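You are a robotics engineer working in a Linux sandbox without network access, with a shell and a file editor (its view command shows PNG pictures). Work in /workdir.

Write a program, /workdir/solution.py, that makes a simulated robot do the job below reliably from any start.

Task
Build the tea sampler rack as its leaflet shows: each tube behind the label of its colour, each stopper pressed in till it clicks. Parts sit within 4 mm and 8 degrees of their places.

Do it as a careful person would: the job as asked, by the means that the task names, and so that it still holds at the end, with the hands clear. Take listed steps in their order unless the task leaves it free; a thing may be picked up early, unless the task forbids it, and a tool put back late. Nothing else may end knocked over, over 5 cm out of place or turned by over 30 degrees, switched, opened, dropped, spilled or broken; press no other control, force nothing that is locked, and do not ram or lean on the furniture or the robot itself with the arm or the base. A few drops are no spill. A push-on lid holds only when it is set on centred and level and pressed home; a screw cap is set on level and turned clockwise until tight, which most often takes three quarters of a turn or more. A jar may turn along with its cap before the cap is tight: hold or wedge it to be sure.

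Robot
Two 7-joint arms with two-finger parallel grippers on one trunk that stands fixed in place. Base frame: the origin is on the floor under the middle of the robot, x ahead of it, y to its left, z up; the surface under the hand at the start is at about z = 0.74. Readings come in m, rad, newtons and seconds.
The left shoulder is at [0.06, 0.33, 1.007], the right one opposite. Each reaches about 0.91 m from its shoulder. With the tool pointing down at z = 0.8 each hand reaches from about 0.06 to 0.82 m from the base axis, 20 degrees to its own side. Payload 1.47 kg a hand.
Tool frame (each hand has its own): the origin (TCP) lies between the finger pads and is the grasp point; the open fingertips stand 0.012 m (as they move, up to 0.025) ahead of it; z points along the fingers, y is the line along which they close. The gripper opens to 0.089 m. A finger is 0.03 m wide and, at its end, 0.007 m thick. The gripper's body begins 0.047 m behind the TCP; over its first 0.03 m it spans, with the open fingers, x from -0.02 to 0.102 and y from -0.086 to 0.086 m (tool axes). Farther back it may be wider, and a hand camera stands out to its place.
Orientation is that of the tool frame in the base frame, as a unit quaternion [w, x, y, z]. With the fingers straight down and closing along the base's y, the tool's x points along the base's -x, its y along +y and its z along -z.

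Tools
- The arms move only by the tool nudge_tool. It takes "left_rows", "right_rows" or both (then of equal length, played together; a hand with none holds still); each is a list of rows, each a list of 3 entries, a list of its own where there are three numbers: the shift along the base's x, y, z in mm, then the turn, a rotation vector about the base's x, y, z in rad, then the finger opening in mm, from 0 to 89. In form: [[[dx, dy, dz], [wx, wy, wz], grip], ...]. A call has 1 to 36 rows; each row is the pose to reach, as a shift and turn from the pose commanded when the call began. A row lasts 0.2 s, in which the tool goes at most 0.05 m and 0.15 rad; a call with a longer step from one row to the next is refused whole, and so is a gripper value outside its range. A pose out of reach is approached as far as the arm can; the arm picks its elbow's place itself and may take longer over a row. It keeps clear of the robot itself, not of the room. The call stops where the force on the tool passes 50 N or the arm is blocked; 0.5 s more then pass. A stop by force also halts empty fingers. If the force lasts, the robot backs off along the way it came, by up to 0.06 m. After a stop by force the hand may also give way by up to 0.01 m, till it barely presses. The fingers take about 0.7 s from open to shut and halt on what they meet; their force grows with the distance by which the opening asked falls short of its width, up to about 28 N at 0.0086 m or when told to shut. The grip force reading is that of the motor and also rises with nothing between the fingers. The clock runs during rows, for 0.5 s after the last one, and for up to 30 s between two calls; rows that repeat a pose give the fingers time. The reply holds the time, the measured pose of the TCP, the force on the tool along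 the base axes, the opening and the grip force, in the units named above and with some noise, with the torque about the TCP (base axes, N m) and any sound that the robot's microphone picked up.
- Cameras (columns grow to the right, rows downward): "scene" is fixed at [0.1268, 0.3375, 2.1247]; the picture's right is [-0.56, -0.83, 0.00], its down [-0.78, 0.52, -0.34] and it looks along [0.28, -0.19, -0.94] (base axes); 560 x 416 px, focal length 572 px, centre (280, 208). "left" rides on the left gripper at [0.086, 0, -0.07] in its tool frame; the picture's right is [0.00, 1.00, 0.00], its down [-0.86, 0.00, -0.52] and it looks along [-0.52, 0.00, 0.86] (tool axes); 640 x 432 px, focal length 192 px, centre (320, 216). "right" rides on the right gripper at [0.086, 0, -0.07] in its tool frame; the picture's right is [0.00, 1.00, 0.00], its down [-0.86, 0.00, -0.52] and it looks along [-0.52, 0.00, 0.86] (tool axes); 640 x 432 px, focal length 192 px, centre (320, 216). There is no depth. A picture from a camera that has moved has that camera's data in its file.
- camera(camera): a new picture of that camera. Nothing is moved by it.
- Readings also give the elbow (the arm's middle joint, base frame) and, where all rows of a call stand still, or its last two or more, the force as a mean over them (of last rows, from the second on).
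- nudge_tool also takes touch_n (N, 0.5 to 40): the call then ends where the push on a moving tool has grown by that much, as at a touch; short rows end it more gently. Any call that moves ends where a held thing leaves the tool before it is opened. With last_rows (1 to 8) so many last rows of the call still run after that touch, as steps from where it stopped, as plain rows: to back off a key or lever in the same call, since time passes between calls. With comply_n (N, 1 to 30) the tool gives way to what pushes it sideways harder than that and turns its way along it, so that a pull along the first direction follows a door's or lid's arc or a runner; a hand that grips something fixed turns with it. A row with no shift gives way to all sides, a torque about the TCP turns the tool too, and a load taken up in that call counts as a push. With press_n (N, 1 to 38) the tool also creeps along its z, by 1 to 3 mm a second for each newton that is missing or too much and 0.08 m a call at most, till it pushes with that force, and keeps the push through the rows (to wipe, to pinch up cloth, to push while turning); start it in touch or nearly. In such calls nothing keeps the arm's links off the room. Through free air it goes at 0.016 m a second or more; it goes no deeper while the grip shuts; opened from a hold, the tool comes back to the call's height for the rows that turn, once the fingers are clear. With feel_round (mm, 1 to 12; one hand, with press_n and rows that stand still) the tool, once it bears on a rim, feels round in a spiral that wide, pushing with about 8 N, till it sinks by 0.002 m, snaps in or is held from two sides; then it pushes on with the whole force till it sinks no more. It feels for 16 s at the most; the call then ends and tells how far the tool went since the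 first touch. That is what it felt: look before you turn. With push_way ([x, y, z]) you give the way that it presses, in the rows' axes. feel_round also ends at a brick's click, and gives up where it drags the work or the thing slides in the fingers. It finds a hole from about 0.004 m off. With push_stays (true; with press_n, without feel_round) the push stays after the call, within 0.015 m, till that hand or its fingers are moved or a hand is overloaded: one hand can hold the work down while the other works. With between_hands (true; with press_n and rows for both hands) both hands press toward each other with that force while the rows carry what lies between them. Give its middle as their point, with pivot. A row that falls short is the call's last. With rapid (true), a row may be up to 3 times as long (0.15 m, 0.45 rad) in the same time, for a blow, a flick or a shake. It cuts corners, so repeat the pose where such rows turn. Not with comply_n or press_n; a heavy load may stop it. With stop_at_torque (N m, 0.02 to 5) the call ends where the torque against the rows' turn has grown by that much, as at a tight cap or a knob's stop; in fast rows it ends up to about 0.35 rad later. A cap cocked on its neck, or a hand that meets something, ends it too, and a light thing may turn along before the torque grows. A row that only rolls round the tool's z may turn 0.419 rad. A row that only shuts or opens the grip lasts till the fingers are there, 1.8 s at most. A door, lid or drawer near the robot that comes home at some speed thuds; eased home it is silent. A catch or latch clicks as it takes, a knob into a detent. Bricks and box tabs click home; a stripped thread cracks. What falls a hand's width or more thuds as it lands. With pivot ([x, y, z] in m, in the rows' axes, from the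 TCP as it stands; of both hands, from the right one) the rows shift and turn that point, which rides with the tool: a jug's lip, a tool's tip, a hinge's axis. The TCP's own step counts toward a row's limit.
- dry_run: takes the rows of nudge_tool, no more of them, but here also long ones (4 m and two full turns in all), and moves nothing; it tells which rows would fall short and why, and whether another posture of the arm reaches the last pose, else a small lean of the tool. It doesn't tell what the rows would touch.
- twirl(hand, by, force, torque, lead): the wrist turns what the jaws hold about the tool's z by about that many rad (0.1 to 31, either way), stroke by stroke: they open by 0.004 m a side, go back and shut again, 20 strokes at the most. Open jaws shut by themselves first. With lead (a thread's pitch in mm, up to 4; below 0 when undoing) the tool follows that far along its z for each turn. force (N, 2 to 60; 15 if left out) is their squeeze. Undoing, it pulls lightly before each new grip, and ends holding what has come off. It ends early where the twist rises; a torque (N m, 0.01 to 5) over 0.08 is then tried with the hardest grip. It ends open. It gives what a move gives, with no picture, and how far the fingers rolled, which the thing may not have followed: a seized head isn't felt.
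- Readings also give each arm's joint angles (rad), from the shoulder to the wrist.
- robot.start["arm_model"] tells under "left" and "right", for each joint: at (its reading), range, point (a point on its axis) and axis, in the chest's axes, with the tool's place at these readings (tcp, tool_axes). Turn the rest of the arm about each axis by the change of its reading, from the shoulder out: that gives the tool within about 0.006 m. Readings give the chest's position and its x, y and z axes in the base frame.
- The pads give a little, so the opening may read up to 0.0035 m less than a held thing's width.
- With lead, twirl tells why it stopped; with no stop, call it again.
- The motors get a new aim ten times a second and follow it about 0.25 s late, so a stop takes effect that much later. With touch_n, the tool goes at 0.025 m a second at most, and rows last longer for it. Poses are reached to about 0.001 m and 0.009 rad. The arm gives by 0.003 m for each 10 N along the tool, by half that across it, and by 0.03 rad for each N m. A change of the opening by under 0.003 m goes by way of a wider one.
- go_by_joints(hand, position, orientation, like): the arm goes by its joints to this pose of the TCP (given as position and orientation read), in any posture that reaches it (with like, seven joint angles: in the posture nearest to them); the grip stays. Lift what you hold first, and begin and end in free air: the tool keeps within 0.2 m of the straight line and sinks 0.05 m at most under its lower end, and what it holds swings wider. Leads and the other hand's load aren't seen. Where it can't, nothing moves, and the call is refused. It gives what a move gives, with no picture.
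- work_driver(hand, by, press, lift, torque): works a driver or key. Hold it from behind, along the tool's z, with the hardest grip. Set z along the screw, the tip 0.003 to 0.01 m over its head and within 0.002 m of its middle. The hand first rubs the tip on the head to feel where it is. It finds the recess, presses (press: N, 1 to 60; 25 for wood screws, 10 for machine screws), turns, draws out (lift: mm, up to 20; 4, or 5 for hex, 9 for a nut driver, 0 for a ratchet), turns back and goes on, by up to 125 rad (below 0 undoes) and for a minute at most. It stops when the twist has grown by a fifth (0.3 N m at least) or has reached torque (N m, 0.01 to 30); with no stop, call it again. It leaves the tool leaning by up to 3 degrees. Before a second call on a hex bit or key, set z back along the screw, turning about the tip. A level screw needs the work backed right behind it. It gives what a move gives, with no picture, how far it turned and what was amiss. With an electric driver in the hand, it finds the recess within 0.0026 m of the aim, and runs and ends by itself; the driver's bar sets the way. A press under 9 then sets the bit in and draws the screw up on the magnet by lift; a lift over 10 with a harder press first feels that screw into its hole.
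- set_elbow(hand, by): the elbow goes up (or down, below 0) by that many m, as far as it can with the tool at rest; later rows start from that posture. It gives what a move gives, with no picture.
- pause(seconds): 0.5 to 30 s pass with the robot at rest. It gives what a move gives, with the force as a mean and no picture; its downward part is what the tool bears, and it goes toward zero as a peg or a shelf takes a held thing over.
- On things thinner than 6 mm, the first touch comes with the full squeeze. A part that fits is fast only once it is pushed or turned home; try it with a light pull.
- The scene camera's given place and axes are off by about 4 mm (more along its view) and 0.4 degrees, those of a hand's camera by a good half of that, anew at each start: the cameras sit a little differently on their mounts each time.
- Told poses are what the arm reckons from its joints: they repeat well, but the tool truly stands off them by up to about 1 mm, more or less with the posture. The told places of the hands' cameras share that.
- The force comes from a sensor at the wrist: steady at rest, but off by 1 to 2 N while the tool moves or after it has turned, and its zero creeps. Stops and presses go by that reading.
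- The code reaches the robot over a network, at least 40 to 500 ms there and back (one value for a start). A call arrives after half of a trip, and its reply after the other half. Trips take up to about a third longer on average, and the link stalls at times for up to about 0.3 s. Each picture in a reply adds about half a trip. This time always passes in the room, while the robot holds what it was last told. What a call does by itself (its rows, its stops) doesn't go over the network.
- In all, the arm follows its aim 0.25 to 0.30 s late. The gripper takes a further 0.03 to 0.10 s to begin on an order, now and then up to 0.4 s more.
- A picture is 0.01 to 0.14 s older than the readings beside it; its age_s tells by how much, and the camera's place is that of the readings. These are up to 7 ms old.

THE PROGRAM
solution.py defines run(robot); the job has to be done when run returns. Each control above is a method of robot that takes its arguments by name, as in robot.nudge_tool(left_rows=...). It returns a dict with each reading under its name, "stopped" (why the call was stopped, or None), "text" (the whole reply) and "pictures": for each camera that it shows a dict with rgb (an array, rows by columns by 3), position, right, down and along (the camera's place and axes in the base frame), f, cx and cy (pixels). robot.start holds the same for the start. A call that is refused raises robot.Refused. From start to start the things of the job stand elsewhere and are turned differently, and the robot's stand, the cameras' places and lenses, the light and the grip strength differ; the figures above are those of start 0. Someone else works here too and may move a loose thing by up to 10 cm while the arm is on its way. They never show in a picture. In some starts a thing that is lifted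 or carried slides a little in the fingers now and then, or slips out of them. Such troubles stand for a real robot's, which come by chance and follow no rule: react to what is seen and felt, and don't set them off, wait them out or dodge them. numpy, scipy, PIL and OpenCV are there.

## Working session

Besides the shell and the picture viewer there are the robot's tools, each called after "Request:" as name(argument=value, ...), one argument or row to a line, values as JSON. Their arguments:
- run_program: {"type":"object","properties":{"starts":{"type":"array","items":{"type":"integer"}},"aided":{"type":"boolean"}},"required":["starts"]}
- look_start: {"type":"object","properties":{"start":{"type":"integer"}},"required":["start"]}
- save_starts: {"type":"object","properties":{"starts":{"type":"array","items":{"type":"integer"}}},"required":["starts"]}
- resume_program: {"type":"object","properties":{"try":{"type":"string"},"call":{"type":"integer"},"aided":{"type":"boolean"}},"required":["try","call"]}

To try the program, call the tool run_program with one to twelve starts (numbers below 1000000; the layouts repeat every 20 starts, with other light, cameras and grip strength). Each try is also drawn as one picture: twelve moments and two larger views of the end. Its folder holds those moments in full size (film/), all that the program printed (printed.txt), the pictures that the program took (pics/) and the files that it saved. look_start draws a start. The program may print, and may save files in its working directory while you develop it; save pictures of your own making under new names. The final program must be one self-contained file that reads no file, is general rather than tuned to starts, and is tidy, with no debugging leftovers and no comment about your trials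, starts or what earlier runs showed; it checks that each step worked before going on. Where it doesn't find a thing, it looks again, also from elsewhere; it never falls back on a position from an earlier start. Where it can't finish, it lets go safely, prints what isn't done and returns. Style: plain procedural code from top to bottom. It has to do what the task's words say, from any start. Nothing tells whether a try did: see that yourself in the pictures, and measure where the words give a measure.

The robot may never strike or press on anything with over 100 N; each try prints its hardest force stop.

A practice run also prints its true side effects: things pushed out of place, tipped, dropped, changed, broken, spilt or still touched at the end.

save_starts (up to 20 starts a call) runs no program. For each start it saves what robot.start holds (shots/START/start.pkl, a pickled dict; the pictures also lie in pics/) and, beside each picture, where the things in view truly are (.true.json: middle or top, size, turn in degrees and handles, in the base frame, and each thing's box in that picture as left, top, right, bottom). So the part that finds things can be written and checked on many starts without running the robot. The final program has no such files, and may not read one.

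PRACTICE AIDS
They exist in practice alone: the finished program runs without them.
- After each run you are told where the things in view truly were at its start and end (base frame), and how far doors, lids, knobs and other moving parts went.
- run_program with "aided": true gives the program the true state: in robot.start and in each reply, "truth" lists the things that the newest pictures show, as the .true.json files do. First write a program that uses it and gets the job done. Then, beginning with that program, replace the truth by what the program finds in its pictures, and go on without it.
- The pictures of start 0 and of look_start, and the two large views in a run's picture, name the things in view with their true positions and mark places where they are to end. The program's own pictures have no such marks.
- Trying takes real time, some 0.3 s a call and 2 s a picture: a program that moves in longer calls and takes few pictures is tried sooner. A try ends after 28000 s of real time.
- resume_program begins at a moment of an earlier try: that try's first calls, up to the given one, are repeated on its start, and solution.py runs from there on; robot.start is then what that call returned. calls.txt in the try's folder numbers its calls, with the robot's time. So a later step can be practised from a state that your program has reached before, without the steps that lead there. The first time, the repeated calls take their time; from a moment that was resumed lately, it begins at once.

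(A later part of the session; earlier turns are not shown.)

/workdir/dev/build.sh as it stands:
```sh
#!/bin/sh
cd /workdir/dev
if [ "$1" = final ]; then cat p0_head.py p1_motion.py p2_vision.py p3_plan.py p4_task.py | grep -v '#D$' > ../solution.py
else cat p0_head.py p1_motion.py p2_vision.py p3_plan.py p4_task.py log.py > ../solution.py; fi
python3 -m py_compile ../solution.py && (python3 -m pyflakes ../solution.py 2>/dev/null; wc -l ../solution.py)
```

```bash
cd /workdir; ls runs/021_start222/pics/*.png | tail -4; python3 - <<'E'
import glob
from PIL import Image
f=sorted(glob.glob('runs/021_start222/pics/*.png'))[-3:]
ims=[Image.open(x).crop((120,0,520,330)) for x in f]
m=Image.new('RGB',(1200,330))
for i,im in enumerate(ims): m.paste(im,(400*i,0))
m=m.resize((1800,495),Image.LANCZOS)
m.save('tmp/m.png')
E
cat dev/log.py
```

```text
runs/021_start222/pics/262_right.png
runs/021_start222/pics/264_right.png
runs/021_start222/pics/267_right.png
runs/021_start222/pics/269_right.png


# ---- DEV HARNESS ----
import pickle as _pickle, time as _time, builtins as _b
DROPS = {"post": 0, "rail": 0, "tube": 0, "stopper": 0}
LAST_STEP = 3
TIME_OUT = 330
_dev = {}
def note(*a):
    if 'nf' not in _dev: _dev['nf'] = open('notes.txt', 'w')
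    _b.print('[%d]' % _dev.get('n', 0), *a, file=_dev['nf'], flush=True)
def print(*a):
    note('PRINT', *a)
    s = ' '.join(map(str, a))[:70]
    if 'slipped' not in s or not any(DROPS.values()): _b.print('[%d]' % _dev.get('n', 0), s)
def dev_stop():
    return len(state['built']) >= LAST_STEP or state['reply']['t'] > TIME_OUT
def truth_note(hand, seat=None, everything=False):
    tr = _dev.get('truth')
    if not tr: return
    if everything:
        P = tool_pose(hand)[0]
        note('TRUTH', [(t['name'][-7:], t['centre'], t['tilt']) for t in tr if t.get('tilt') or np.hypot(*(t['centre'] - P)[:2]) < 0.03]); return
    p = seat or held_parts(hand)[0]
    c = middle_of(p)
    ts = [t for t in tr if t['name'].endswith(p['kind'])]
    if not ts: return
    t = min(ts, key=lambda t: np.linalg.norm(c - t['centre']))
    e = 1000 * (np.array(t['centre']) - c)
    note('TRUTH', 'seat' if seat else 'held', p['kind'], np.round(e if seat else e @ tool_pose(hand)[1], 1), 'tilt', t['tilt'], 'thought %.0f' % np.degrees(np.arccos(min(1, p['axes'][2, 2]))))
class _Logged:
    def __init__(self, robot):
        self._r = robot; self.start = robot.start; self.Refused = robot.Refused
        self.f = open('log.pkl', 'wb'); _dev['n'] = 0
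        _dev['rng'] = np.random.default_rng(int(robot.start['pictures']['left']['rgb'].sum()))
        _dev['left'] = dict(DROPS)
        self._dump('start', {}, robot.start)
    def _dump(self, name, kw, r):
        r = dict(r); r['pictures'] = {c: {**p, 'rgb': cv2.imencode('.png', p['rgb'])[1]} for c, p in r.get('pictures', {}).items()}
        if name == 'camera':
            r['state'] = {k: v for k, v in state.items() if k not in ('reply', 'background')}
            _dev['truth'] = r.get('truth')
        _pickle.dump((name, kw, r), self.f); self.f.flush()
    def _maybe_drop(self, name, fn, kw):
        h = state.get('held')
        if name == 'nudge_tool' and h and _dev.get('carrying') and _dev['left'][h['kind']] and set(kw) == {h['hand'] + '_rows'}:
            key = h['hand'] + '_rows'; rows = kw[key]
            if len(rows) > 8 and _dev["rng"].random() < (0.8 if h["kind"] in ("post", "rail") else 0.45):
                k = int(_dev['rng'].integers(1, len(rows) - 1)); _dev['left'][h['kind']] -= 1; _dev['dropped'] = 1
                wide = 1000 * SIZE[h['kind']][1] + 8
                fn(**{key: rows[:k] + [[a, b, wide] for a, b, _ in rows[k:k + 3]]})
                r = dict(fn(**{key: [[[0, 0, z], [0, 0, 0], wide] for z in (20, 40, 60, 60)] + [[[0, 0, 60], [0, 0, 0], 0.0]]})); r['stopped'] = 'DEV DROP'
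                note('DEV DROP', h['kind'], h['colour'], 'row', k, 'of', len(rows), np.round(state['aim'][h['hand']]['point'] + 0.001 * np.array(rows[k][0]) - GRASP[h['kind']] * UP, 3))
                return r
        return fn(**kw)
    def __getattr__(self, name):
        fn = getattr(self._r, name)
        def call(**kw):
            r = self._maybe_drop(name, fn, kw); _dev['n'] += 1
            self._dump(name, kw, r)
            if r.get('heard') or r.get('stopped'): note('   t=%s heard=%s stopped=%s' % (r.get('t'), r.get('heard'), str(r.get('stopped'))[:80]))
            return r
        return call
_fit_in = fit_in
def fit_in(robot, slot):
    _dev['carrying'] = True
    try: _fit_in(robot, slot)
    finally: _dev['carrying'] = False
_lower = lower
def lower(robot, origin, yaw, force):
    if not _dev.get('carrying') and _dev.get('truth'): look(robot, state['held']['hand']); truth_note(state['held']['hand'])
    return _lower(robot, origin, yaw, force)
EARLY = False
_push_home = push_home
def push_home(robot, seat, yaw):
    n = _dev['pushes'] = _dev.get('pushes', 0) + (seat['kind'] == 'stopper')
    if EARLY and n in (1, 2):
        _push_home(robot, {**seat, 'origin': seat['origin'] + (0.007 if n == 1 else 0.0095) * UP}, yaw); note('EARLY', state['clicked'])
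        return 0.005
    short = _push_home(robot, seat, yaw)
    if EARLY and n == 3: state['clicked'] = False; note('DEAF')
    return short
_run = run
def run(robot):
    t0 = _time.time()
    try:
        _run(_Logged(robot))
    finally:
        _b.print('built %d, t=%.0f, real %.0f s' % (len(state.get('built', [])), state['reply']['t'], _time.time() - t0))
```

View /workdir/tmp/m.png

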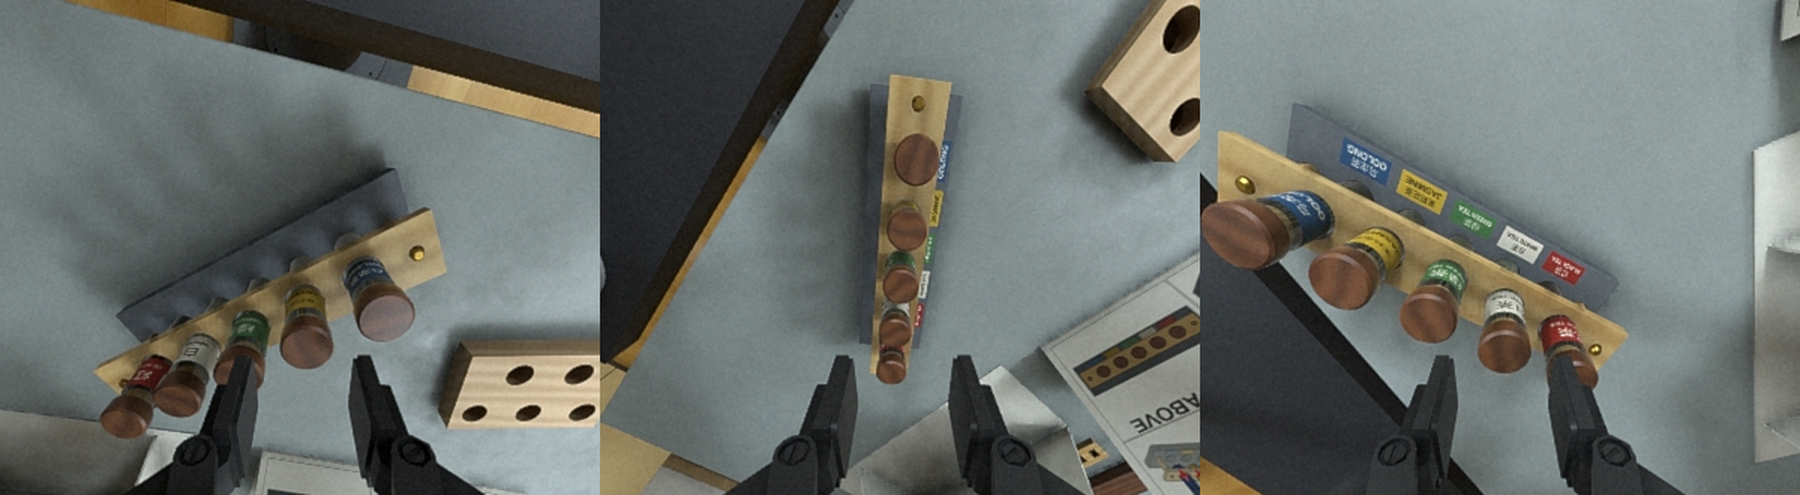

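```bash
cd /workdir/dev && sed -i 's/^LAST_STEP = .*/LAST_STEP = 14/; s/^TIME_OUT = .*/TIME_OUT = 1600/' log.py && grep -n '#D$' p*.py | head -40; ./build.sh; cat nn.sh calls.py show.py; cd ..; for s in 211 220 230; do echo == $s; cat runs/021_start$s/printed.txt; done
```

```text
p3_plan.py:121:        note("unbent", hand, point.round(3), state["reply"][hand + "_position"], state["reply"][hand + "_joint angles"], state["reply"]["text"][:150])  #D
p4_task.py:52:    note("rack", guide["kind"], np.round(1000 * (found["origin"] - state["foot"]["origin"])[:2], 1), "%.2f deg" % np.degrees(wrap(yaw_of(found) - yaw_of(state["foot"]))), "agree %.2f of %d" % (found["agree"], found["sought"]), len(fits))  #D
p4_task.py:82:        note("seated rail", np.round(1000 * (corners(found) - corners(seat))[[0, -1]], 1).tolist(), "agree %.2f" % found["agree"])  #D
p4_task.py:86:        note("seated tube", seat["colour"], "vote %.2f" % vote)  #D
p4_task.py:89:    note("seated", kind, np.round(1000 * (found["origin"] - seat["origin"]), 1), "score %.2f" % found["score"])  #D
p4_task.py:130:        if score > 0.3: note("stray?", like["kind"], like.get("colour"), np.round(middle, 3), "tilt %.0f" % np.degrees(np.arccos(found["axes"][2, 2])), "score %.2f" % score, resting, free)  #D
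p4_task.py:160:    note("calibrated", hand, np.round(1000 * state["correction"][hand], 1), "agree %.2f" % fit(views, state["foot"])["agree"])  #D
p4_task.py:179:    note("survey", state["labels"], [(p["kind"][:4], p.get("colour", ""), np.round(p["origin"][:2], 3).tolist(), round(float(p.get("score", 0)), 2), "S" * ("stray" in p)) for p in state["loose"]])  #D
p4_task.py:191:    note("survey", state["labels"], [(p["kind"][:4], p.get("colour", ""), np.round(p["origin"][:2], 3).tolist(), round(float(p.get("score", 0)), 2), "S" * ("stray" in p)) for p in state["loose"]])  #D
p4_task.py:252:    note("block", np.round(1000 * (found["origin"] - block["origin"])[:2], 1), "agree %.2f of %d" % (found["agree"], found["sought"]))  #D
p4_task.py:261:    note("votes", tube["colour"], np.round(votes, 2))  #D
p4_task.py:272:        note("stray score %.2f" % score)  #D
p4_task.py:277:        note("free tube", np.round(1000 * (found["origin"] - part["origin"])[:2], 1), "score %.2f" % found["score"])  #D
p4_task.py:289:            note(kind, "search" if search else "", np.round(1000 * (found["origin"] - part["origin"])[:2], 1), "agree %.2f of %d" % (found["agree"], found["sought"]), "" if kind == "rail" else "score %.2f" % score_of([view], found))  #D
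p4_task.py:314:    note("pick", kind, hand, "turn %.2f lean %.2f cost %.2f" % (wrist_turn(hand, point, yaw), lean, cost), state["reply"][hand + "_joint angles"])  #D
p4_task.py:321:    note("opening", opening(hand))  #D
p4_task.py:370:    note("lower", np.round(1000 * (held_parts(hand)[0]["origin"] - origin), 1), "sag", np.round(1000 * sag[:2], 1), reply[hand + "_force"], bool(reply["stopped"]), reply.get("heard"))  #D
p4_task.py:395:        note("feel", str(state["reply"]["stopped"])[30:80], state["reply"].get("heard"), [v for k, v in state["reply"].items() if "first touch" in k])  #D
p4_task.py:408:    note("press", np.round(1000 * (tool_pose(hand)[0] - top), 1), reply[hand + "_force"], reply.get("heard"), reply["stopped"])  #D
p4_task.py:428:        truth_note(hand)  #D
p4_task.py:437:    note("place", kind, hand, "turn %.2f" % wrist_turn(hand, seat["origin"], yaw), state["reply"][hand + "_joint angles"])  #D
p4_task.py:447:    truth_note(hand, seat)  #D
p4_task.py:474:    note("set down", kind, np.round(pose[0], 3), "turn %.2f lean %.2f cost %.2f" % (wrist_turn(hand, pose[0], pose[1]), pose[2], cost))  #D
p4_task.py:531:    truth_note(hand, None, True)  #D
p4_task.py:560:    note("brush", hand, np.round(way, 2), np.round(point, 3), "yaw %.2f lean %.2f cost %.2f" % (yaw, lean, cost))  #D
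p4_task.py:644:        note("==", *steps_left()[0], "t=%.0f" % state["reply"]["t"])  #D
p4_task.py:684:        if dev_stop(): break  #D
p4_task.py:686:        if _dev.pop("dropped", 0): moves_in_vain = 0  #D
1715 ../solution.py
#!/bin/sh
# short notes of a run
grep -v 'stray?\|^\S* calibrated\|^\S* rack \|^\S* seated\|^\S* opening\|TRUTH seat\|^\S* lower\|force on the tool changed by as much as was asked;$\|^\S* votes\|^\S* block' /workdir/runs/$1/notes.txt | grep -v '^\S*    t=.*heard=None stopped=stopped in row [0-9]* ([a-z]* hand): the force' | sed -e "s/\['red', 'cream', 'green', 'yellow', 'blue'\]//" -e "s/('[a-z]*', '[a-z]*', \[[^]]*\], [0-9.]*, '')[, ]*//g" -e 's/ \[[-0-9., ]*\]$//' | cut -c1-${2:-130}
import sys
from data import *
d,a,b=sys.argv[1],int(sys.argv[2]),int(sys.argv[3])
L=load(d)
for i in range(a,min(b+1,len(L))):
    n,kw,r=L[i]
    if n=='camera': print(i,'camera',kw['camera']); continue
    h=kw.get('hand') or ('left' if 'left_rows' in kw else 'right'); rows=kw.get(h+'_rows',[])
    print(i,n,h,len(rows),[np.round(x,2).tolist() for x in rows[-1]] if rows else '',{k:v for k,v in kw.items() if 'rows' not in k and k!='hand'},'->',r.get(h+'_position'),r.get(h+'_force'),r.get(h+'_opening'),r.get(h+'_joint angles') if len(sys.argv)>4 else '',[(k[:50],str(v)[:70]) for k,v in r.items() if not k.startswith(('left_','right_','chest')) and k not in('text','pictures','truth','stopped')])
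from off import *
ims=[];lab=[]
for a in sys.argv[1:]:
    d,ix=a.split(':'); R=replay(d)
    for i in ix.split(','):
        i=max(k for k in R if k<=int(i)); ims.append(np.clip(R[i][1]['pictures'][R[i][0]]['rgb']*1.15,0,255).astype(np.uint8)[:370]); lab.append(f'{d}:{i}')
sheet(ims,2,labels=lab)
== 211
Trouble: the left hand fell short of its goal (stopped in row 17 (left hand): the force on the tool changed by as much as was asked; the commanded pose now lies on the row's line, as far along as the tool got).
The rack is built.
== 220
Trouble: the right hand fell short of its goal (stopped in row 17 (right hand): the force on the tool changed by as much as was asked; the commanded pose now lies on the row's line, as far along as the tool got).
The rack is built.
== 230
Trouble: the post does not go in.
Trouble: the left hand fell short of its goal (out of reach).
The rack is built.
```

Request:
run_program(
  starts=[211,220,230],
  aided=true,
)

```text
start 211: the program ran to its end; ended at 692 s after 283 calls; force stops 0; side effects: none; picture: runs/022_start211/film.png
truly, at the start (base frame, m): slate rack foot middle [0.382, 0.308, 0.751], turned 92.0 degrees; rack post middle [0.485, -0.072, 0.779], turned -128.0 degrees; rack post middle [0.41, -0.072, 0.779], turned -125.0 degrees; rack rail middle [0.555, 0.134, 0.745], turned -55.0 degrees; red sample tube middle [0.611, 0.332, 0.803], turned -63.0 degrees; cream sample tube middle [0.547, 0.334, 0.803], turned -63.0 degrees; green sample tube middle [0.584, 0.385, 0.803], turned -63.0 degrees; yellow sample tube middle [0.521, 0.387, 0.803], turned -63.0 degrees; blue sample tube middle [0.557, 0.439, 0.803], turned -63.0 degrees; tube stopper middle [0.635, -0.128, 0.752], turned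 -90.0 degrees; tube stopper middle [0.479, -0.125, 0.752], turned -53.0 degrees; tube stopper middle [0.441, -0.259, 0.752], turned -82.0 degrees; tube stopper middle [0.527, -0.199, 0.752], turned -88.0 degrees; tube stopper middle [0.493, -0.266, 0.752], turned -95.0 degrees; filling block middle [0.559, 0.373, 0.754], turned -63.0 degrees; leaflet middle [0.776, 0.414, 0.873], turned -92.0 degrees
truly, at the end (base frame, m): slate rack foot middle [0.382, 0.308, 0.751], turned 92.0 degrees; rack post middle [0.377, 0.426, 0.787], turned -66.0 degrees; rack post middle [0.387, 0.19, 0.787], turned 43.0 degrees; rack rail middle [0.383, 0.308, 0.817], turned -88.0 degrees; red sample tube middle [0.386, 0.224, 0.805], turned -88.0 degrees; cream sample tube middle [0.384, 0.266, 0.805], turned -88.0 degrees; green sample tube middle [0.382, 0.308, 0.805], turned -88.0 degrees; yellow sample tube middle [0.381, 0.35, 0.805], turned -88.0 degrees; blue sample tube middle [0.379, 0.392, 0.805], turned -88.0 degrees; tube stopper middle [0.379, 0.392, 0.864], turned -43.0 degrees; tube stopper middle [0.386, 0.224, 0.864], turned -8.0 degrees; tube stopper middle [0.384, 0.266, 0.864], turned -5.0 degrees; tube stopper middle [0.381, 0.35, 0.864], turned -10.0 degrees; tube stopper middle [0.382, 0.308, 0.864], turned -17.0 degrees; filling block middle [0.559, 0.373, 0.754], turned -63.0 degrees
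[283] The rack is built.
built 13, t=692, real 796 s

start 220: the program ran to its end; ended at 507 s after 236 calls; force stops 0; side effects: none; picture: runs/022_start220/film.png
truly, at the start (base frame, m): slate rack foot middle [0.411, 0.01, 0.751], turned 65.0 degrees; rack post middle [0.35, -0.17, 0.779], turned -60.0 degrees; rack post middle [0.424, -0.317, 0.779], turned -94.0 degrees; rack rail middle [0.568, -0.015, 0.745], turned -102.0 degrees; red sample tube middle [0.511, 0.231, 0.803], turned -115.0 degrees; cream sample tube middle [0.473, 0.281, 0.803], turned -115.0 degrees; green sample tube middle [0.537, 0.285, 0.803], turned -115.0 degrees; yellow sample tube middle [0.498, 0.336, 0.803], turned -115.0 degrees; blue sample tube middle [0.562, 0.34, 0.803], turned -115.0 degrees; tube stopper middle [0.524, -0.195, 0.752], turned -99.0 degrees; tube stopper middle [0.435, -0.274, 0.752], turned -54.0 degrees; tube stopper middle [0.628, -0.283, 0.752], turned -85.0 degrees; tube stopper middle [0.454, -0.208, 0.752], turned -98.0 degrees; tube stopper middle [0.603, -0.347, 0.752], turned -106.0 degrees; filling block middle [0.511, 0.297, 0.754], turned -115.0 degrees; leaflet middle [0.779, 0.234, 0.873], turned -94.0 degrees
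truly, at the end (base frame, m): slate rack foot middle [0.411, 0.01, 0.751], turned 65.0 degrees; rack post middle [0.461, 0.117, 0.787], turned -10.0 degrees; rack post middle [0.361, -0.097, 0.787], turned -59.0 degrees; rack rail middle [0.411, 0.01, 0.817], turned -115.0 degrees; red sample tube middle [0.377, -0.066, 0.805], turned -115.0 degrees; cream sample tube middle [0.394, -0.028, 0.805], turned -115.0 degrees; green sample tube middle [0.411, 0.009, 0.805], turned -115.0 degrees; yellow sample tube middle [0.429, 0.048, 0.805], turned -115.0 degrees; blue sample tube middle [0.446, 0.086, 0.805], turned -115.0 degrees; tube stopper middle [0.411, 0.009, 0.864], turned -139.0 degrees; tube stopper middle [0.377, -0.066, 0.864], turned -94.0 degrees; tube stopper middle [0.446, 0.086, 0.864], turned 175.0 degrees; tube stopper middle [0.394, -0.028, 0.864], turned -138.0 degrees; tube stopper middle [0.429, 0.048, 0.864], turned 169.0 degrees
[236] The rack is built.
built 13, t=507, real 613 s

start 230: the program ran to its end; ended at 510 s after 235 calls; force stops 0; side effects: none; picture: runs/022_start230/film.png
truly, at the start (base frame, m): slate rack foot middle [0.476, 0.063, 0.751], turned 70.0 degrees; rack post middle [0.351, -0.176, 0.779], turned -119.0 degrees; rack post middle [0.414, -0.142, 0.779], turned -106.0 degrees; rack rail middle [0.624, -0.008, 0.745], turned -89.0 degrees; red sample tube middle [0.504, 0.285, 0.803], turned -93.0 degrees; cream sample tube middle [0.45, 0.318, 0.803], turned -93.0 degrees; green sample tube middle [0.507, 0.345, 0.803], turned -93.0 degrees; yellow sample tube middle [0.453, 0.378, 0.803], turned -93.0 degrees; blue sample tube middle [0.51, 0.405, 0.803], turned -93.0 degrees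; tube stopper middle [0.624, -0.188, 0.752], turned -98.0 degrees; tube stopper middle [0.451, -0.24, 0.752], turned -103.0 degrees; tube stopper middle [0.498, -0.336, 0.752], turned -124.0 degrees; tube stopper middle [0.537, -0.111, 0.752], turned -89.0 degrees; tube stopper middle [0.512, -0.165, 0.752], turned -66.0 degrees; filling block middle [0.479, 0.346, 0.754], turned -93.0 degrees; leaflet middle [0.781, -0.17, 0.873], turned 90.0 degrees
truly, at the end (base frame, m): slate rack foot middle [0.476, 0.063, 0.751], turned 70.0 degrees; rack post middle [0.434, -0.048, 0.787], turned -109.0 degrees; rack post middle [0.517, 0.173, 0.787], turned -66.0 degrees; rack rail middle [0.476, 0.062, 0.817], turned -111.0 degrees; red sample tube middle [0.447, -0.016, 0.805], turned -111.0 degrees; cream sample tube middle [0.461, 0.023, 0.805], turned -110.0 degrees; green sample tube middle [0.476, 0.063, 0.805], turned -110.0 degrees; yellow sample tube middle [0.491, 0.102, 0.805], turned -111.0 degrees; blue sample tube middle [0.505, 0.141, 0.805], turned -110.0 degrees; tube stopper middle [0.505, 0.141, 0.864], turned 168.0 degrees; tube stopper middle [0.447, -0.016, 0.864], turned -139.0 degrees; tube stopper middle [0.461, 0.023, 0.864], turned -145.0 degrees; tube stopper middle [0.491, 0.102, 0.864], turned -123.0 degrees; tube stopper middle [0.476, 0.063, 0.864], turned -101.0 degrees; filling block middle [0.479, 0.346, 0.754], turned -93.0 degrees; leaflet middle [0.781, -0.17, 0.873], turned 90.0 degrees
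[235] The rack is built.
built 13, t=510, real 629 s
```

```bash
cd /workdir/dev && ./build.sh final && cmp ../solution.py final_v2.py && echo same; cd ..; for s in 211 220 230; do echo == $s; awk '{printf "%s:%s:%s ", $1, $2, substr($4,1,3)}' runs/021_start$s/calls.txt | cut -c1-2600; echo; done; cat runs/021_start220/pics/014_right.json
```

```text
1598 ../solution.py
same
== 211
1:3.2:nud 2:4.9:set 3:7.2:nud 4:7.7:cam 5:10.6:nud 6:11.0:cam 7:14.2:nud 8:17.5:nud 9:17.9:cam 10:21.0:nud 11:21.4:cam 12:34.0:nud 13:35.7:nud 14:36.1:cam 15:39.0:nud 16:39.5:cam 17:42.8:nud 18:43.2:cam 19:47.1:nud 20:52.7:nud 21:53.0:cam 22:56.2:nud 23:56.6:cam 24:60.1:nud 25:60.5:cam 26:82.7:nud 27:88.0:nud 28:91.1:nud 29:91.5:cam 30:96.0:nud 31:96.3:cam 32:98.1:nud 33:99.8:nud 34:105.9:nud 35:107.1:nud 36:108.6:nud 37:109.0:cam 38:111.3:nud 39:113.2:nud 40:114.9:nud 41:118.4:nud 42:120.1:nud 43:122.0:nud 44:122.4:cam 45:128.4:nud 46:131.6:nud 47:131.9:cam 48:136.4:nud 49:136.8:cam 50:138.6:nud 51:140.2:nud 52:148.4:nud 53:149.7:nud 54:151.2:nud 55:151.6:cam 56:154.0:nud 57:155.9:nud 58:157.6:nud 59:175.7:nud 60:177.4:nud 61:179.4:nud 62:179.8:cam 63:183.9:nud 64:188.3:nud 65:188.6:cam 66:193.2:nud 67:196.3:nud 68:200.7:nud 69:201.2:cam 70:204.1:nud 71:204.4:cam 72:208.0:nud 73:211.0:nud 74:211.3:cam 75:214.3:nud 76:214.7:cam 77:220.6:nud 78:223.1:nud 79:224.8:nud 80:225.1:cam 81:228.0:nud 82:228.4:cam 83:231.7:nud 84:232.1:cam 85:244.8:nud 86:245.2:cam 87:248.7:nud 88:249.1:cam 89:252.7:nud 90:253.0:cam 91:263.5:nud 92:268.2:nud 93:272.6:nud 94:273.0:cam 95:277.5:nud 96:277.9:cam 97:280.2:nud 98:282.0:nud 99:287.7:nud 100:290.0:nud 101:290.4:cam 102:293.3:nud 103:295.4:nud 104:298.3:nud 105:299.6:nud 106:301.6:nud 107:301.9:cam 108:305.1:nud 109:306.6:nud 110:306.9:cam 111:311.1:nud 112:311.5:cam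 113:313.6:nud 114:315.3:nud 115:321.0:nud 116:322.4:nud 117:322.7:cam 118:325.1:nud 119:333.1:nud 120:334.4:nud 121:336.1:nud 122:336.5:cam 123:339.4:nud 124:340.8:nud 125:341.1:cam 126:345.3:nud 127:345.6:cam 128:347.4:nud 129:349.1:nud 130:353.9:nud 131:356.8:nud 132:357.2:cam 133:359.5:nud 134:366.4:nud 135:368.7:nud 136:370.1:nud 137:371.9:nud 138:372.2:cam 139:375.4:nud 140:376.7:nud 141:377.1:cam 142:381.2:nud 143:381.6:cam 144:383.1:nud 145:384.8:nud 146:389.9:nud 147:392.8:nud 148:393.2:cam 149:395.6:nud 150:402.6:nud 151:404.9:nud 152:406.6:nud 153:408.4:nud 154:408.7:cam 155:411.8:nud 156:413.1:nud 157:413.4:cam 158:417.6:nud 159:418.0:cam 160:419.7:nud 161:421.4:nud 162:425.7:nud 163:428.6:nud 164:429.0:cam 165:431.3:nud 166:438.3:nud 167:440.6:nud 168:441.9:nud 169:443.6:nud 170:444.0:cam 171:447.0:nud 172:448.3:nud 173:448.6:cam 174:452.8:nud 175:453.1:cam 176:454.9:nud 177:456.6:nud 178:460.8:nud 179:463.6:nud 180:464.0:cam 181:466.4:nud 182:474.1:nud 183:475.4:nud 184:477.1:nud 185:477.5:cam 186:482.8:nud 187:487.9:nud 188:488.3:cam 189:491.7:nud 190:492.1:cam 191:493.8:nud 192:495.7:nud 193:502.2:nud 194:502.6:cam 195:505.0:nud 196:507.8:nud 1

== 220
1:3.1:nud 2:4.7:set 3:6.6:nud 4:6.8:cam 5:9.4:nud 6:9.5:cam 7:12.3:nud 8:16.3:nud 9:16.4:cam 10:19.8:nud 11:20.1:cam 12:32.4:nud 13:36.2:nud 14:36.4:cam 15:39.3:nud 16:39.5:cam 17:42.5:nud 18:42.6:cam 19:47.2:nud 20:52.3:nud 21:52.4:cam 22:56.0:nud 23:56.2:cam 24:59.4:nud 25:59.5:cam 26:76.2:nud 27:79.2:nud 28:79.3:cam 29:83.5:nud 30:83.7:cam 31:84.9:nud 32:86.4:nud 33:90.9:nud 34:94.2:nud 35:94.4:cam 36:96.4:nud 37:99.1:nud 38:100.2:nud 39:101.9:nud 40:102.0:cam 41:104.3:nud 42:107.2:nud 43:107.4:cam 44:111.6:nud 45:111.8:cam 46:113.2:nud 47:114.7:nud 48:120.4:nud 49:121.7:nud 50:121.8:cam 51:123.8:nud 52:126.5:nud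 53:127.7:nud 54:129.3:nud 55:129.5:cam 56:133.6:nud 57:137.7:nud 58:137.9:cam 59:142.5:nud 60:145.4:nud 61:149.0:nud 62:149.1:cam 63:151.7:nud 64:151.9:cam 65:155.1:nud 66:157.8:nud 67:157.9:cam 68:160.6:nud 69:160.7:cam 70:166.0:nud 71:166.2:cam 72:169.0:nud 73:169.2:cam 74:172.4:nud 75:172.6:cam 76:186.0:nud 77:186.2:cam 78:189.4:nud 79:189.5:cam 80:192.8:nud 81:192.9:cam 82:201.2:nud 83:205.3:nud 84:205.5:cam 85:209.7:nud 86:209.9:cam 87:211.7:nud 88:213.2:nud 89:218.5:nud 90:218.7:cam 91:221.3:nud 92:223.2:nud 93:225.9:nud 94:227.4:nud 95:229.1:nud 96:229.3:cam 97:232.1:nud 98:233.2:nud 99:233.4:cam 100:237.2:nud 101:237.3:cam 102:238.7:nud 103:240.2:nud 104:246.7:nud 105:247.9:nud 106:248.0:cam 107:250.1:nud 108:257.6:nud 109:259.1:nud 110:260.6:nud 111:260.8:cam 112:264.4:nud 113:265.5:nud 114:265.7:cam 115:269.5:nud 116:269.6:cam 117:271.0:nud 118:272.5:nud 119:278.9:nud 120:281.6:nud 121:281.7:cam 122:283.7:nud 123:291.2:nud 124:292.7:nud 125:294.2:nud 126:294.4:cam 127:297.8:nud 128:298.9:nud 129:299.1:cam 130:302.9:nud 131:303.1:cam 132:304.5:nud 133:306.0:nud 134:312.1:nud 135:314.8:nud 136:314.9:cam 137:316.9:nud 138:324.4:nud 139:325.5:nud 140:327.0:nud 141:327.2:cam 142:330.6:nud 143:331.7:nud 144:331.9:cam 145:335.7:nud 146:335.8:cam 147:337.0:nud 148:338.5:nud 149:344.6:nud 150:347.3:nud 151:347.6:cam 152:349.6:nud 153:357.1:nud 154:358.6:nud 155:360.1:nud 156:360.2:cam 157:363.7:nud 158:364.8:nud 159:364.9:cam 160:368.8:nud 161:368.9:cam 162:370.6:nud 163:372.1:nud 164:377.3:nud 165:380.0:nud 166:380.1:cam 167:382.2:nud 168:388.9:nud 169:391.1:nud 170:392.6:nud 171:394.1:nud 172:394.2:cam 173:398.0:nud 174:401.3:nud 175:406.2:nud 176:406.4:cam 177:409.4:nud 178:409.5:cam 179:410.7:nud 180:412.2:nud 181:416.9:nud 182:417.1:cam 183:419.1:nud 184:421.6:nud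 185:422.6:nud 186:424.1:nud 187:424.3:cam 188:427.3:nud 189:432.2:nud 190:432.4:cam 191:435.4:nud 192:435.6:cam 193:437.0:nud 194:438.5:nud 195:442.8:nud 196:444.3:nud 197:444

== 230
1:3.1:nud 2:5.0:nud 3:5.2:cam 4:7.8:nud 5:8.0:cam 6:10.9:nud 7:12.5:set 8:16.4:nud 9:16.6:cam 10:20.1:nud 11:20.2:cam 12:31.1:nud 13:31.3:cam 14:34.2:nud 15:34.3:cam 16:37.4:nud 17:37.6:cam 18:42.5:nud 19:47.1:nud 20:47.2:cam 21:50.1:nud 22:50.3:cam 23:53.6:nud 24:53.8:cam 25:73.6:nud 26:76.6:nud 27:76.7:cam 28:81.0:nud 29:81.2:cam 30:82.4:nud 31:84.0:nud 32:87.9:nud 33:90.1:nud 34:90.2:cam 35:92.3:nud 36:93.9:nud 37:95.4:nud 38:100.9:nud 39:101.8:nud 40:103.6:nud 41:103.7:cam 42:108.1:nud 43:113.5:nud 44:116.4:nud 45:116.6:cam 46:120.8:nud 47:121.0:cam 48:122.5:nud 49:124.0:nud 50:130.0:nud 51:131.3:nud 52:131.5:cam 53:133.6:nud 54:135.2:nud 55:136.8:nud 56:154.1:nud 57:155.4:nud 58:156.5:nud 59:159.7:nud 60:160.9:nud 61:165.1:nud 62:166.9:nud 63:170.3:nud 64:171.4:nud 65:173.2:nud 66:177.5:nud 67:177.7:cam 68:180.4:nud 69:180.5:cam 70:183.8:nud 71:186.7:nud 72:186.8:cam 73:189.5:nud 74:189.7:cam 75:195.3:nud 76:199.6:nud 77:199.8:cam 78:202.7:nud 79:202.8:cam 80:205.9:nud 81:206.1:cam 82:237.4:nud 83:237.6:cam 84:240.8:nud 85:241.0:cam 86:244.2:nud 87:244.4:cam 88:253.6:nud 89:256.5:nud 90:256.7:cam 91:261.0:nud 92:261.2:cam 93:262.4:nud 94:263.9:nud 95:266.7:nud 96:268.0:nud 97:268.2:cam 98:270.3:nud 99:272.0:nud 100:274.2:nud 101:275.7:nud 102:277.4:nud 103:277.6:cam 104:281.4:nud 105:286.1:nud 106:290.3:nud 107:290.4:cam 108:294.7:nud 109:294.9:cam 110:296.9:nud 111:298.4:nud 112:303.4:nud 113:303.5:cam 114:306.2:nud 115:308.1:nud 116:310.9:nud 117:312.4:nud 118:314.1:nud 119:314.3:cam 120:318.9:nud 121:324.7:nud 122:326.4:nud 123:327.5:nud 124:327.7:cam 125:331.6:nud 126:331.8:cam 127:333.2:nud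 128:334.8:nud 129:341.0:nud 130:342.9:nud 131:344.1:nud 132:344.2:cam 133:346.3:nud 134:353.1:nud 135:355.2:nud 136:356.7:nud 137:358.3:nud 138:358.5:cam 139:361.9:nud 140:363.1:nud 141:363.3:cam 142:367.1:nud 143:367.3:cam 144:368.7:nud 145:370.3:nud 146:376.2:nud 147:378.9:nud 148:379.1:cam 149:381.2:nud 150:388.7:nud 151:389.8:nud 152:391.4:nud 153:391.5:cam 154:395.2:nud 155:396.3:nud 156:396.5:cam 157:400.4:nud 158:400.5:cam 159:402.0:nud 160:403.5:nud 161:409.5:nud 162:412.2:nud 163:412.4:cam 164:414.4:nud 165:422.0:nud 166:423.5:nud 167:425.1:nud 168:425.2:cam 169:428.7:nud 170:429.9:nud 171:430.0:cam 172:433.9:nud 173:434.1:cam 174:435.5:nud 175:437.0:nud 176:444.0:nud 177:446.7:nud 178:446.9:cam 179:448.9:nud 180:455.8:nud 181:457.9:nud 182:459.0:nud 183:460.6:nud 184:460.7:cam 185:467.2:nud 186:468.3:nud 187:468.5:cam 188:472.4:nud 189:472.5:cam 190:474.0:nud 191:475.5:nud 192:481.2:nud 193:483.9:nud 194:484.1:cam 195:486.2:nud 196:492.9:nud 197:49

{"position": [0.2885, -0.2454, 1.13], "right": [0.2952, 0.9555, 0.0], "down": [0.8177, -0.2525, 0.5173], "along": [0.4943, -0.1527, -0.8557], "f": 191.6, "cx": 320.0, "cy": 216.0, "age_s": 0.034}
```

```bash
cd /workdir; cat > dev/pp.py <<'E'
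import sys, glob
from PIL import Image, ImageDraw
ims=[]
for a in sys.argv[1:]:
    d,ix=a.split(':')
    for i in ix.split(','):
        f=glob.glob(f'/workdir/runs/{d}/pics/{int(i)+3:03d}_*.png') or glob.glob(f'/workdir/runs/{d}/pics/{int(i):03d}_*.png')
        im=Image.open(f[0]).convert('RGB').crop((0,0,640,370)); ImageDraw.Draw(im).text((4,4),d+':'+i+' '+f[0].split('/')[-1],fill=(255,0,0)); ims.append(im)
n=len(ims); m=Image.new('RGB',(1280,370*((n+1)//2)))
for k,im in enumerate(ims): m.paste(im,(640*(k%2),370*(k//2)))
m.save('/workdir/tmp/m.png')
E
ls runs/021_start230/pics/*.png | head -22 | xargs -n1 basename | tr '\n' ' '; echo; grep camera runs/021_start230/calls.txt | head -19 | awk '{printf "%s ", $1}'
```

```text
000_left.png 000_right.png 000_scene.png 004_right.png 006_right.png 012_left.png 014_left.png 017_left.png 019_left.png 022_left.png 026_right.png 029_right.png 031_right.png 035_right.png 038_right.png 044_right.png 053_right.png 059_left.png 061_left.png 068_left.png 086_left.png 088_left.png 
3 5 9 11 13 15 17 20 22 24 27 29 34 41 45 47 52 67 69 
```

```bash
cd /workdir; cat > dev/pp.py <<'E'
import sys, glob
from PIL import Image, ImageDraw
ims=[]
for a in sys.argv[1:]:
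    d,ix=a.split(':')
    cams=[int(l.split()[0]) for l in open(f'/workdir/runs/{d}/calls.txt') if 'camera' in l]
    pics=[p for p in sorted(glob.glob(f'/workdir/runs/{d}/pics/*.png')) if '/000_' not in p]
    for i in ix.split(','):
        f=pics[cams.index(int(i))]
        im=Image.open(f).convert('RGB').crop((0,0,640,370)); ImageDraw.Draw(im).text((4,4),d+':'+i+' '+f.split('/')[-1],fill=(255,0,0)); ims.append(im)
n=len(ims); m=Image.new('RGB',(1280,370*((n+1)//2)))
for k,im in enumerate(ims): m.paste(im,(640*(k%2),370*(k//2)))
m.save('/workdir/tmp/m.png')
E
python3 dev/pp.py 021_start230:29,34,41,47,52,67
```

```text
(no output)
```

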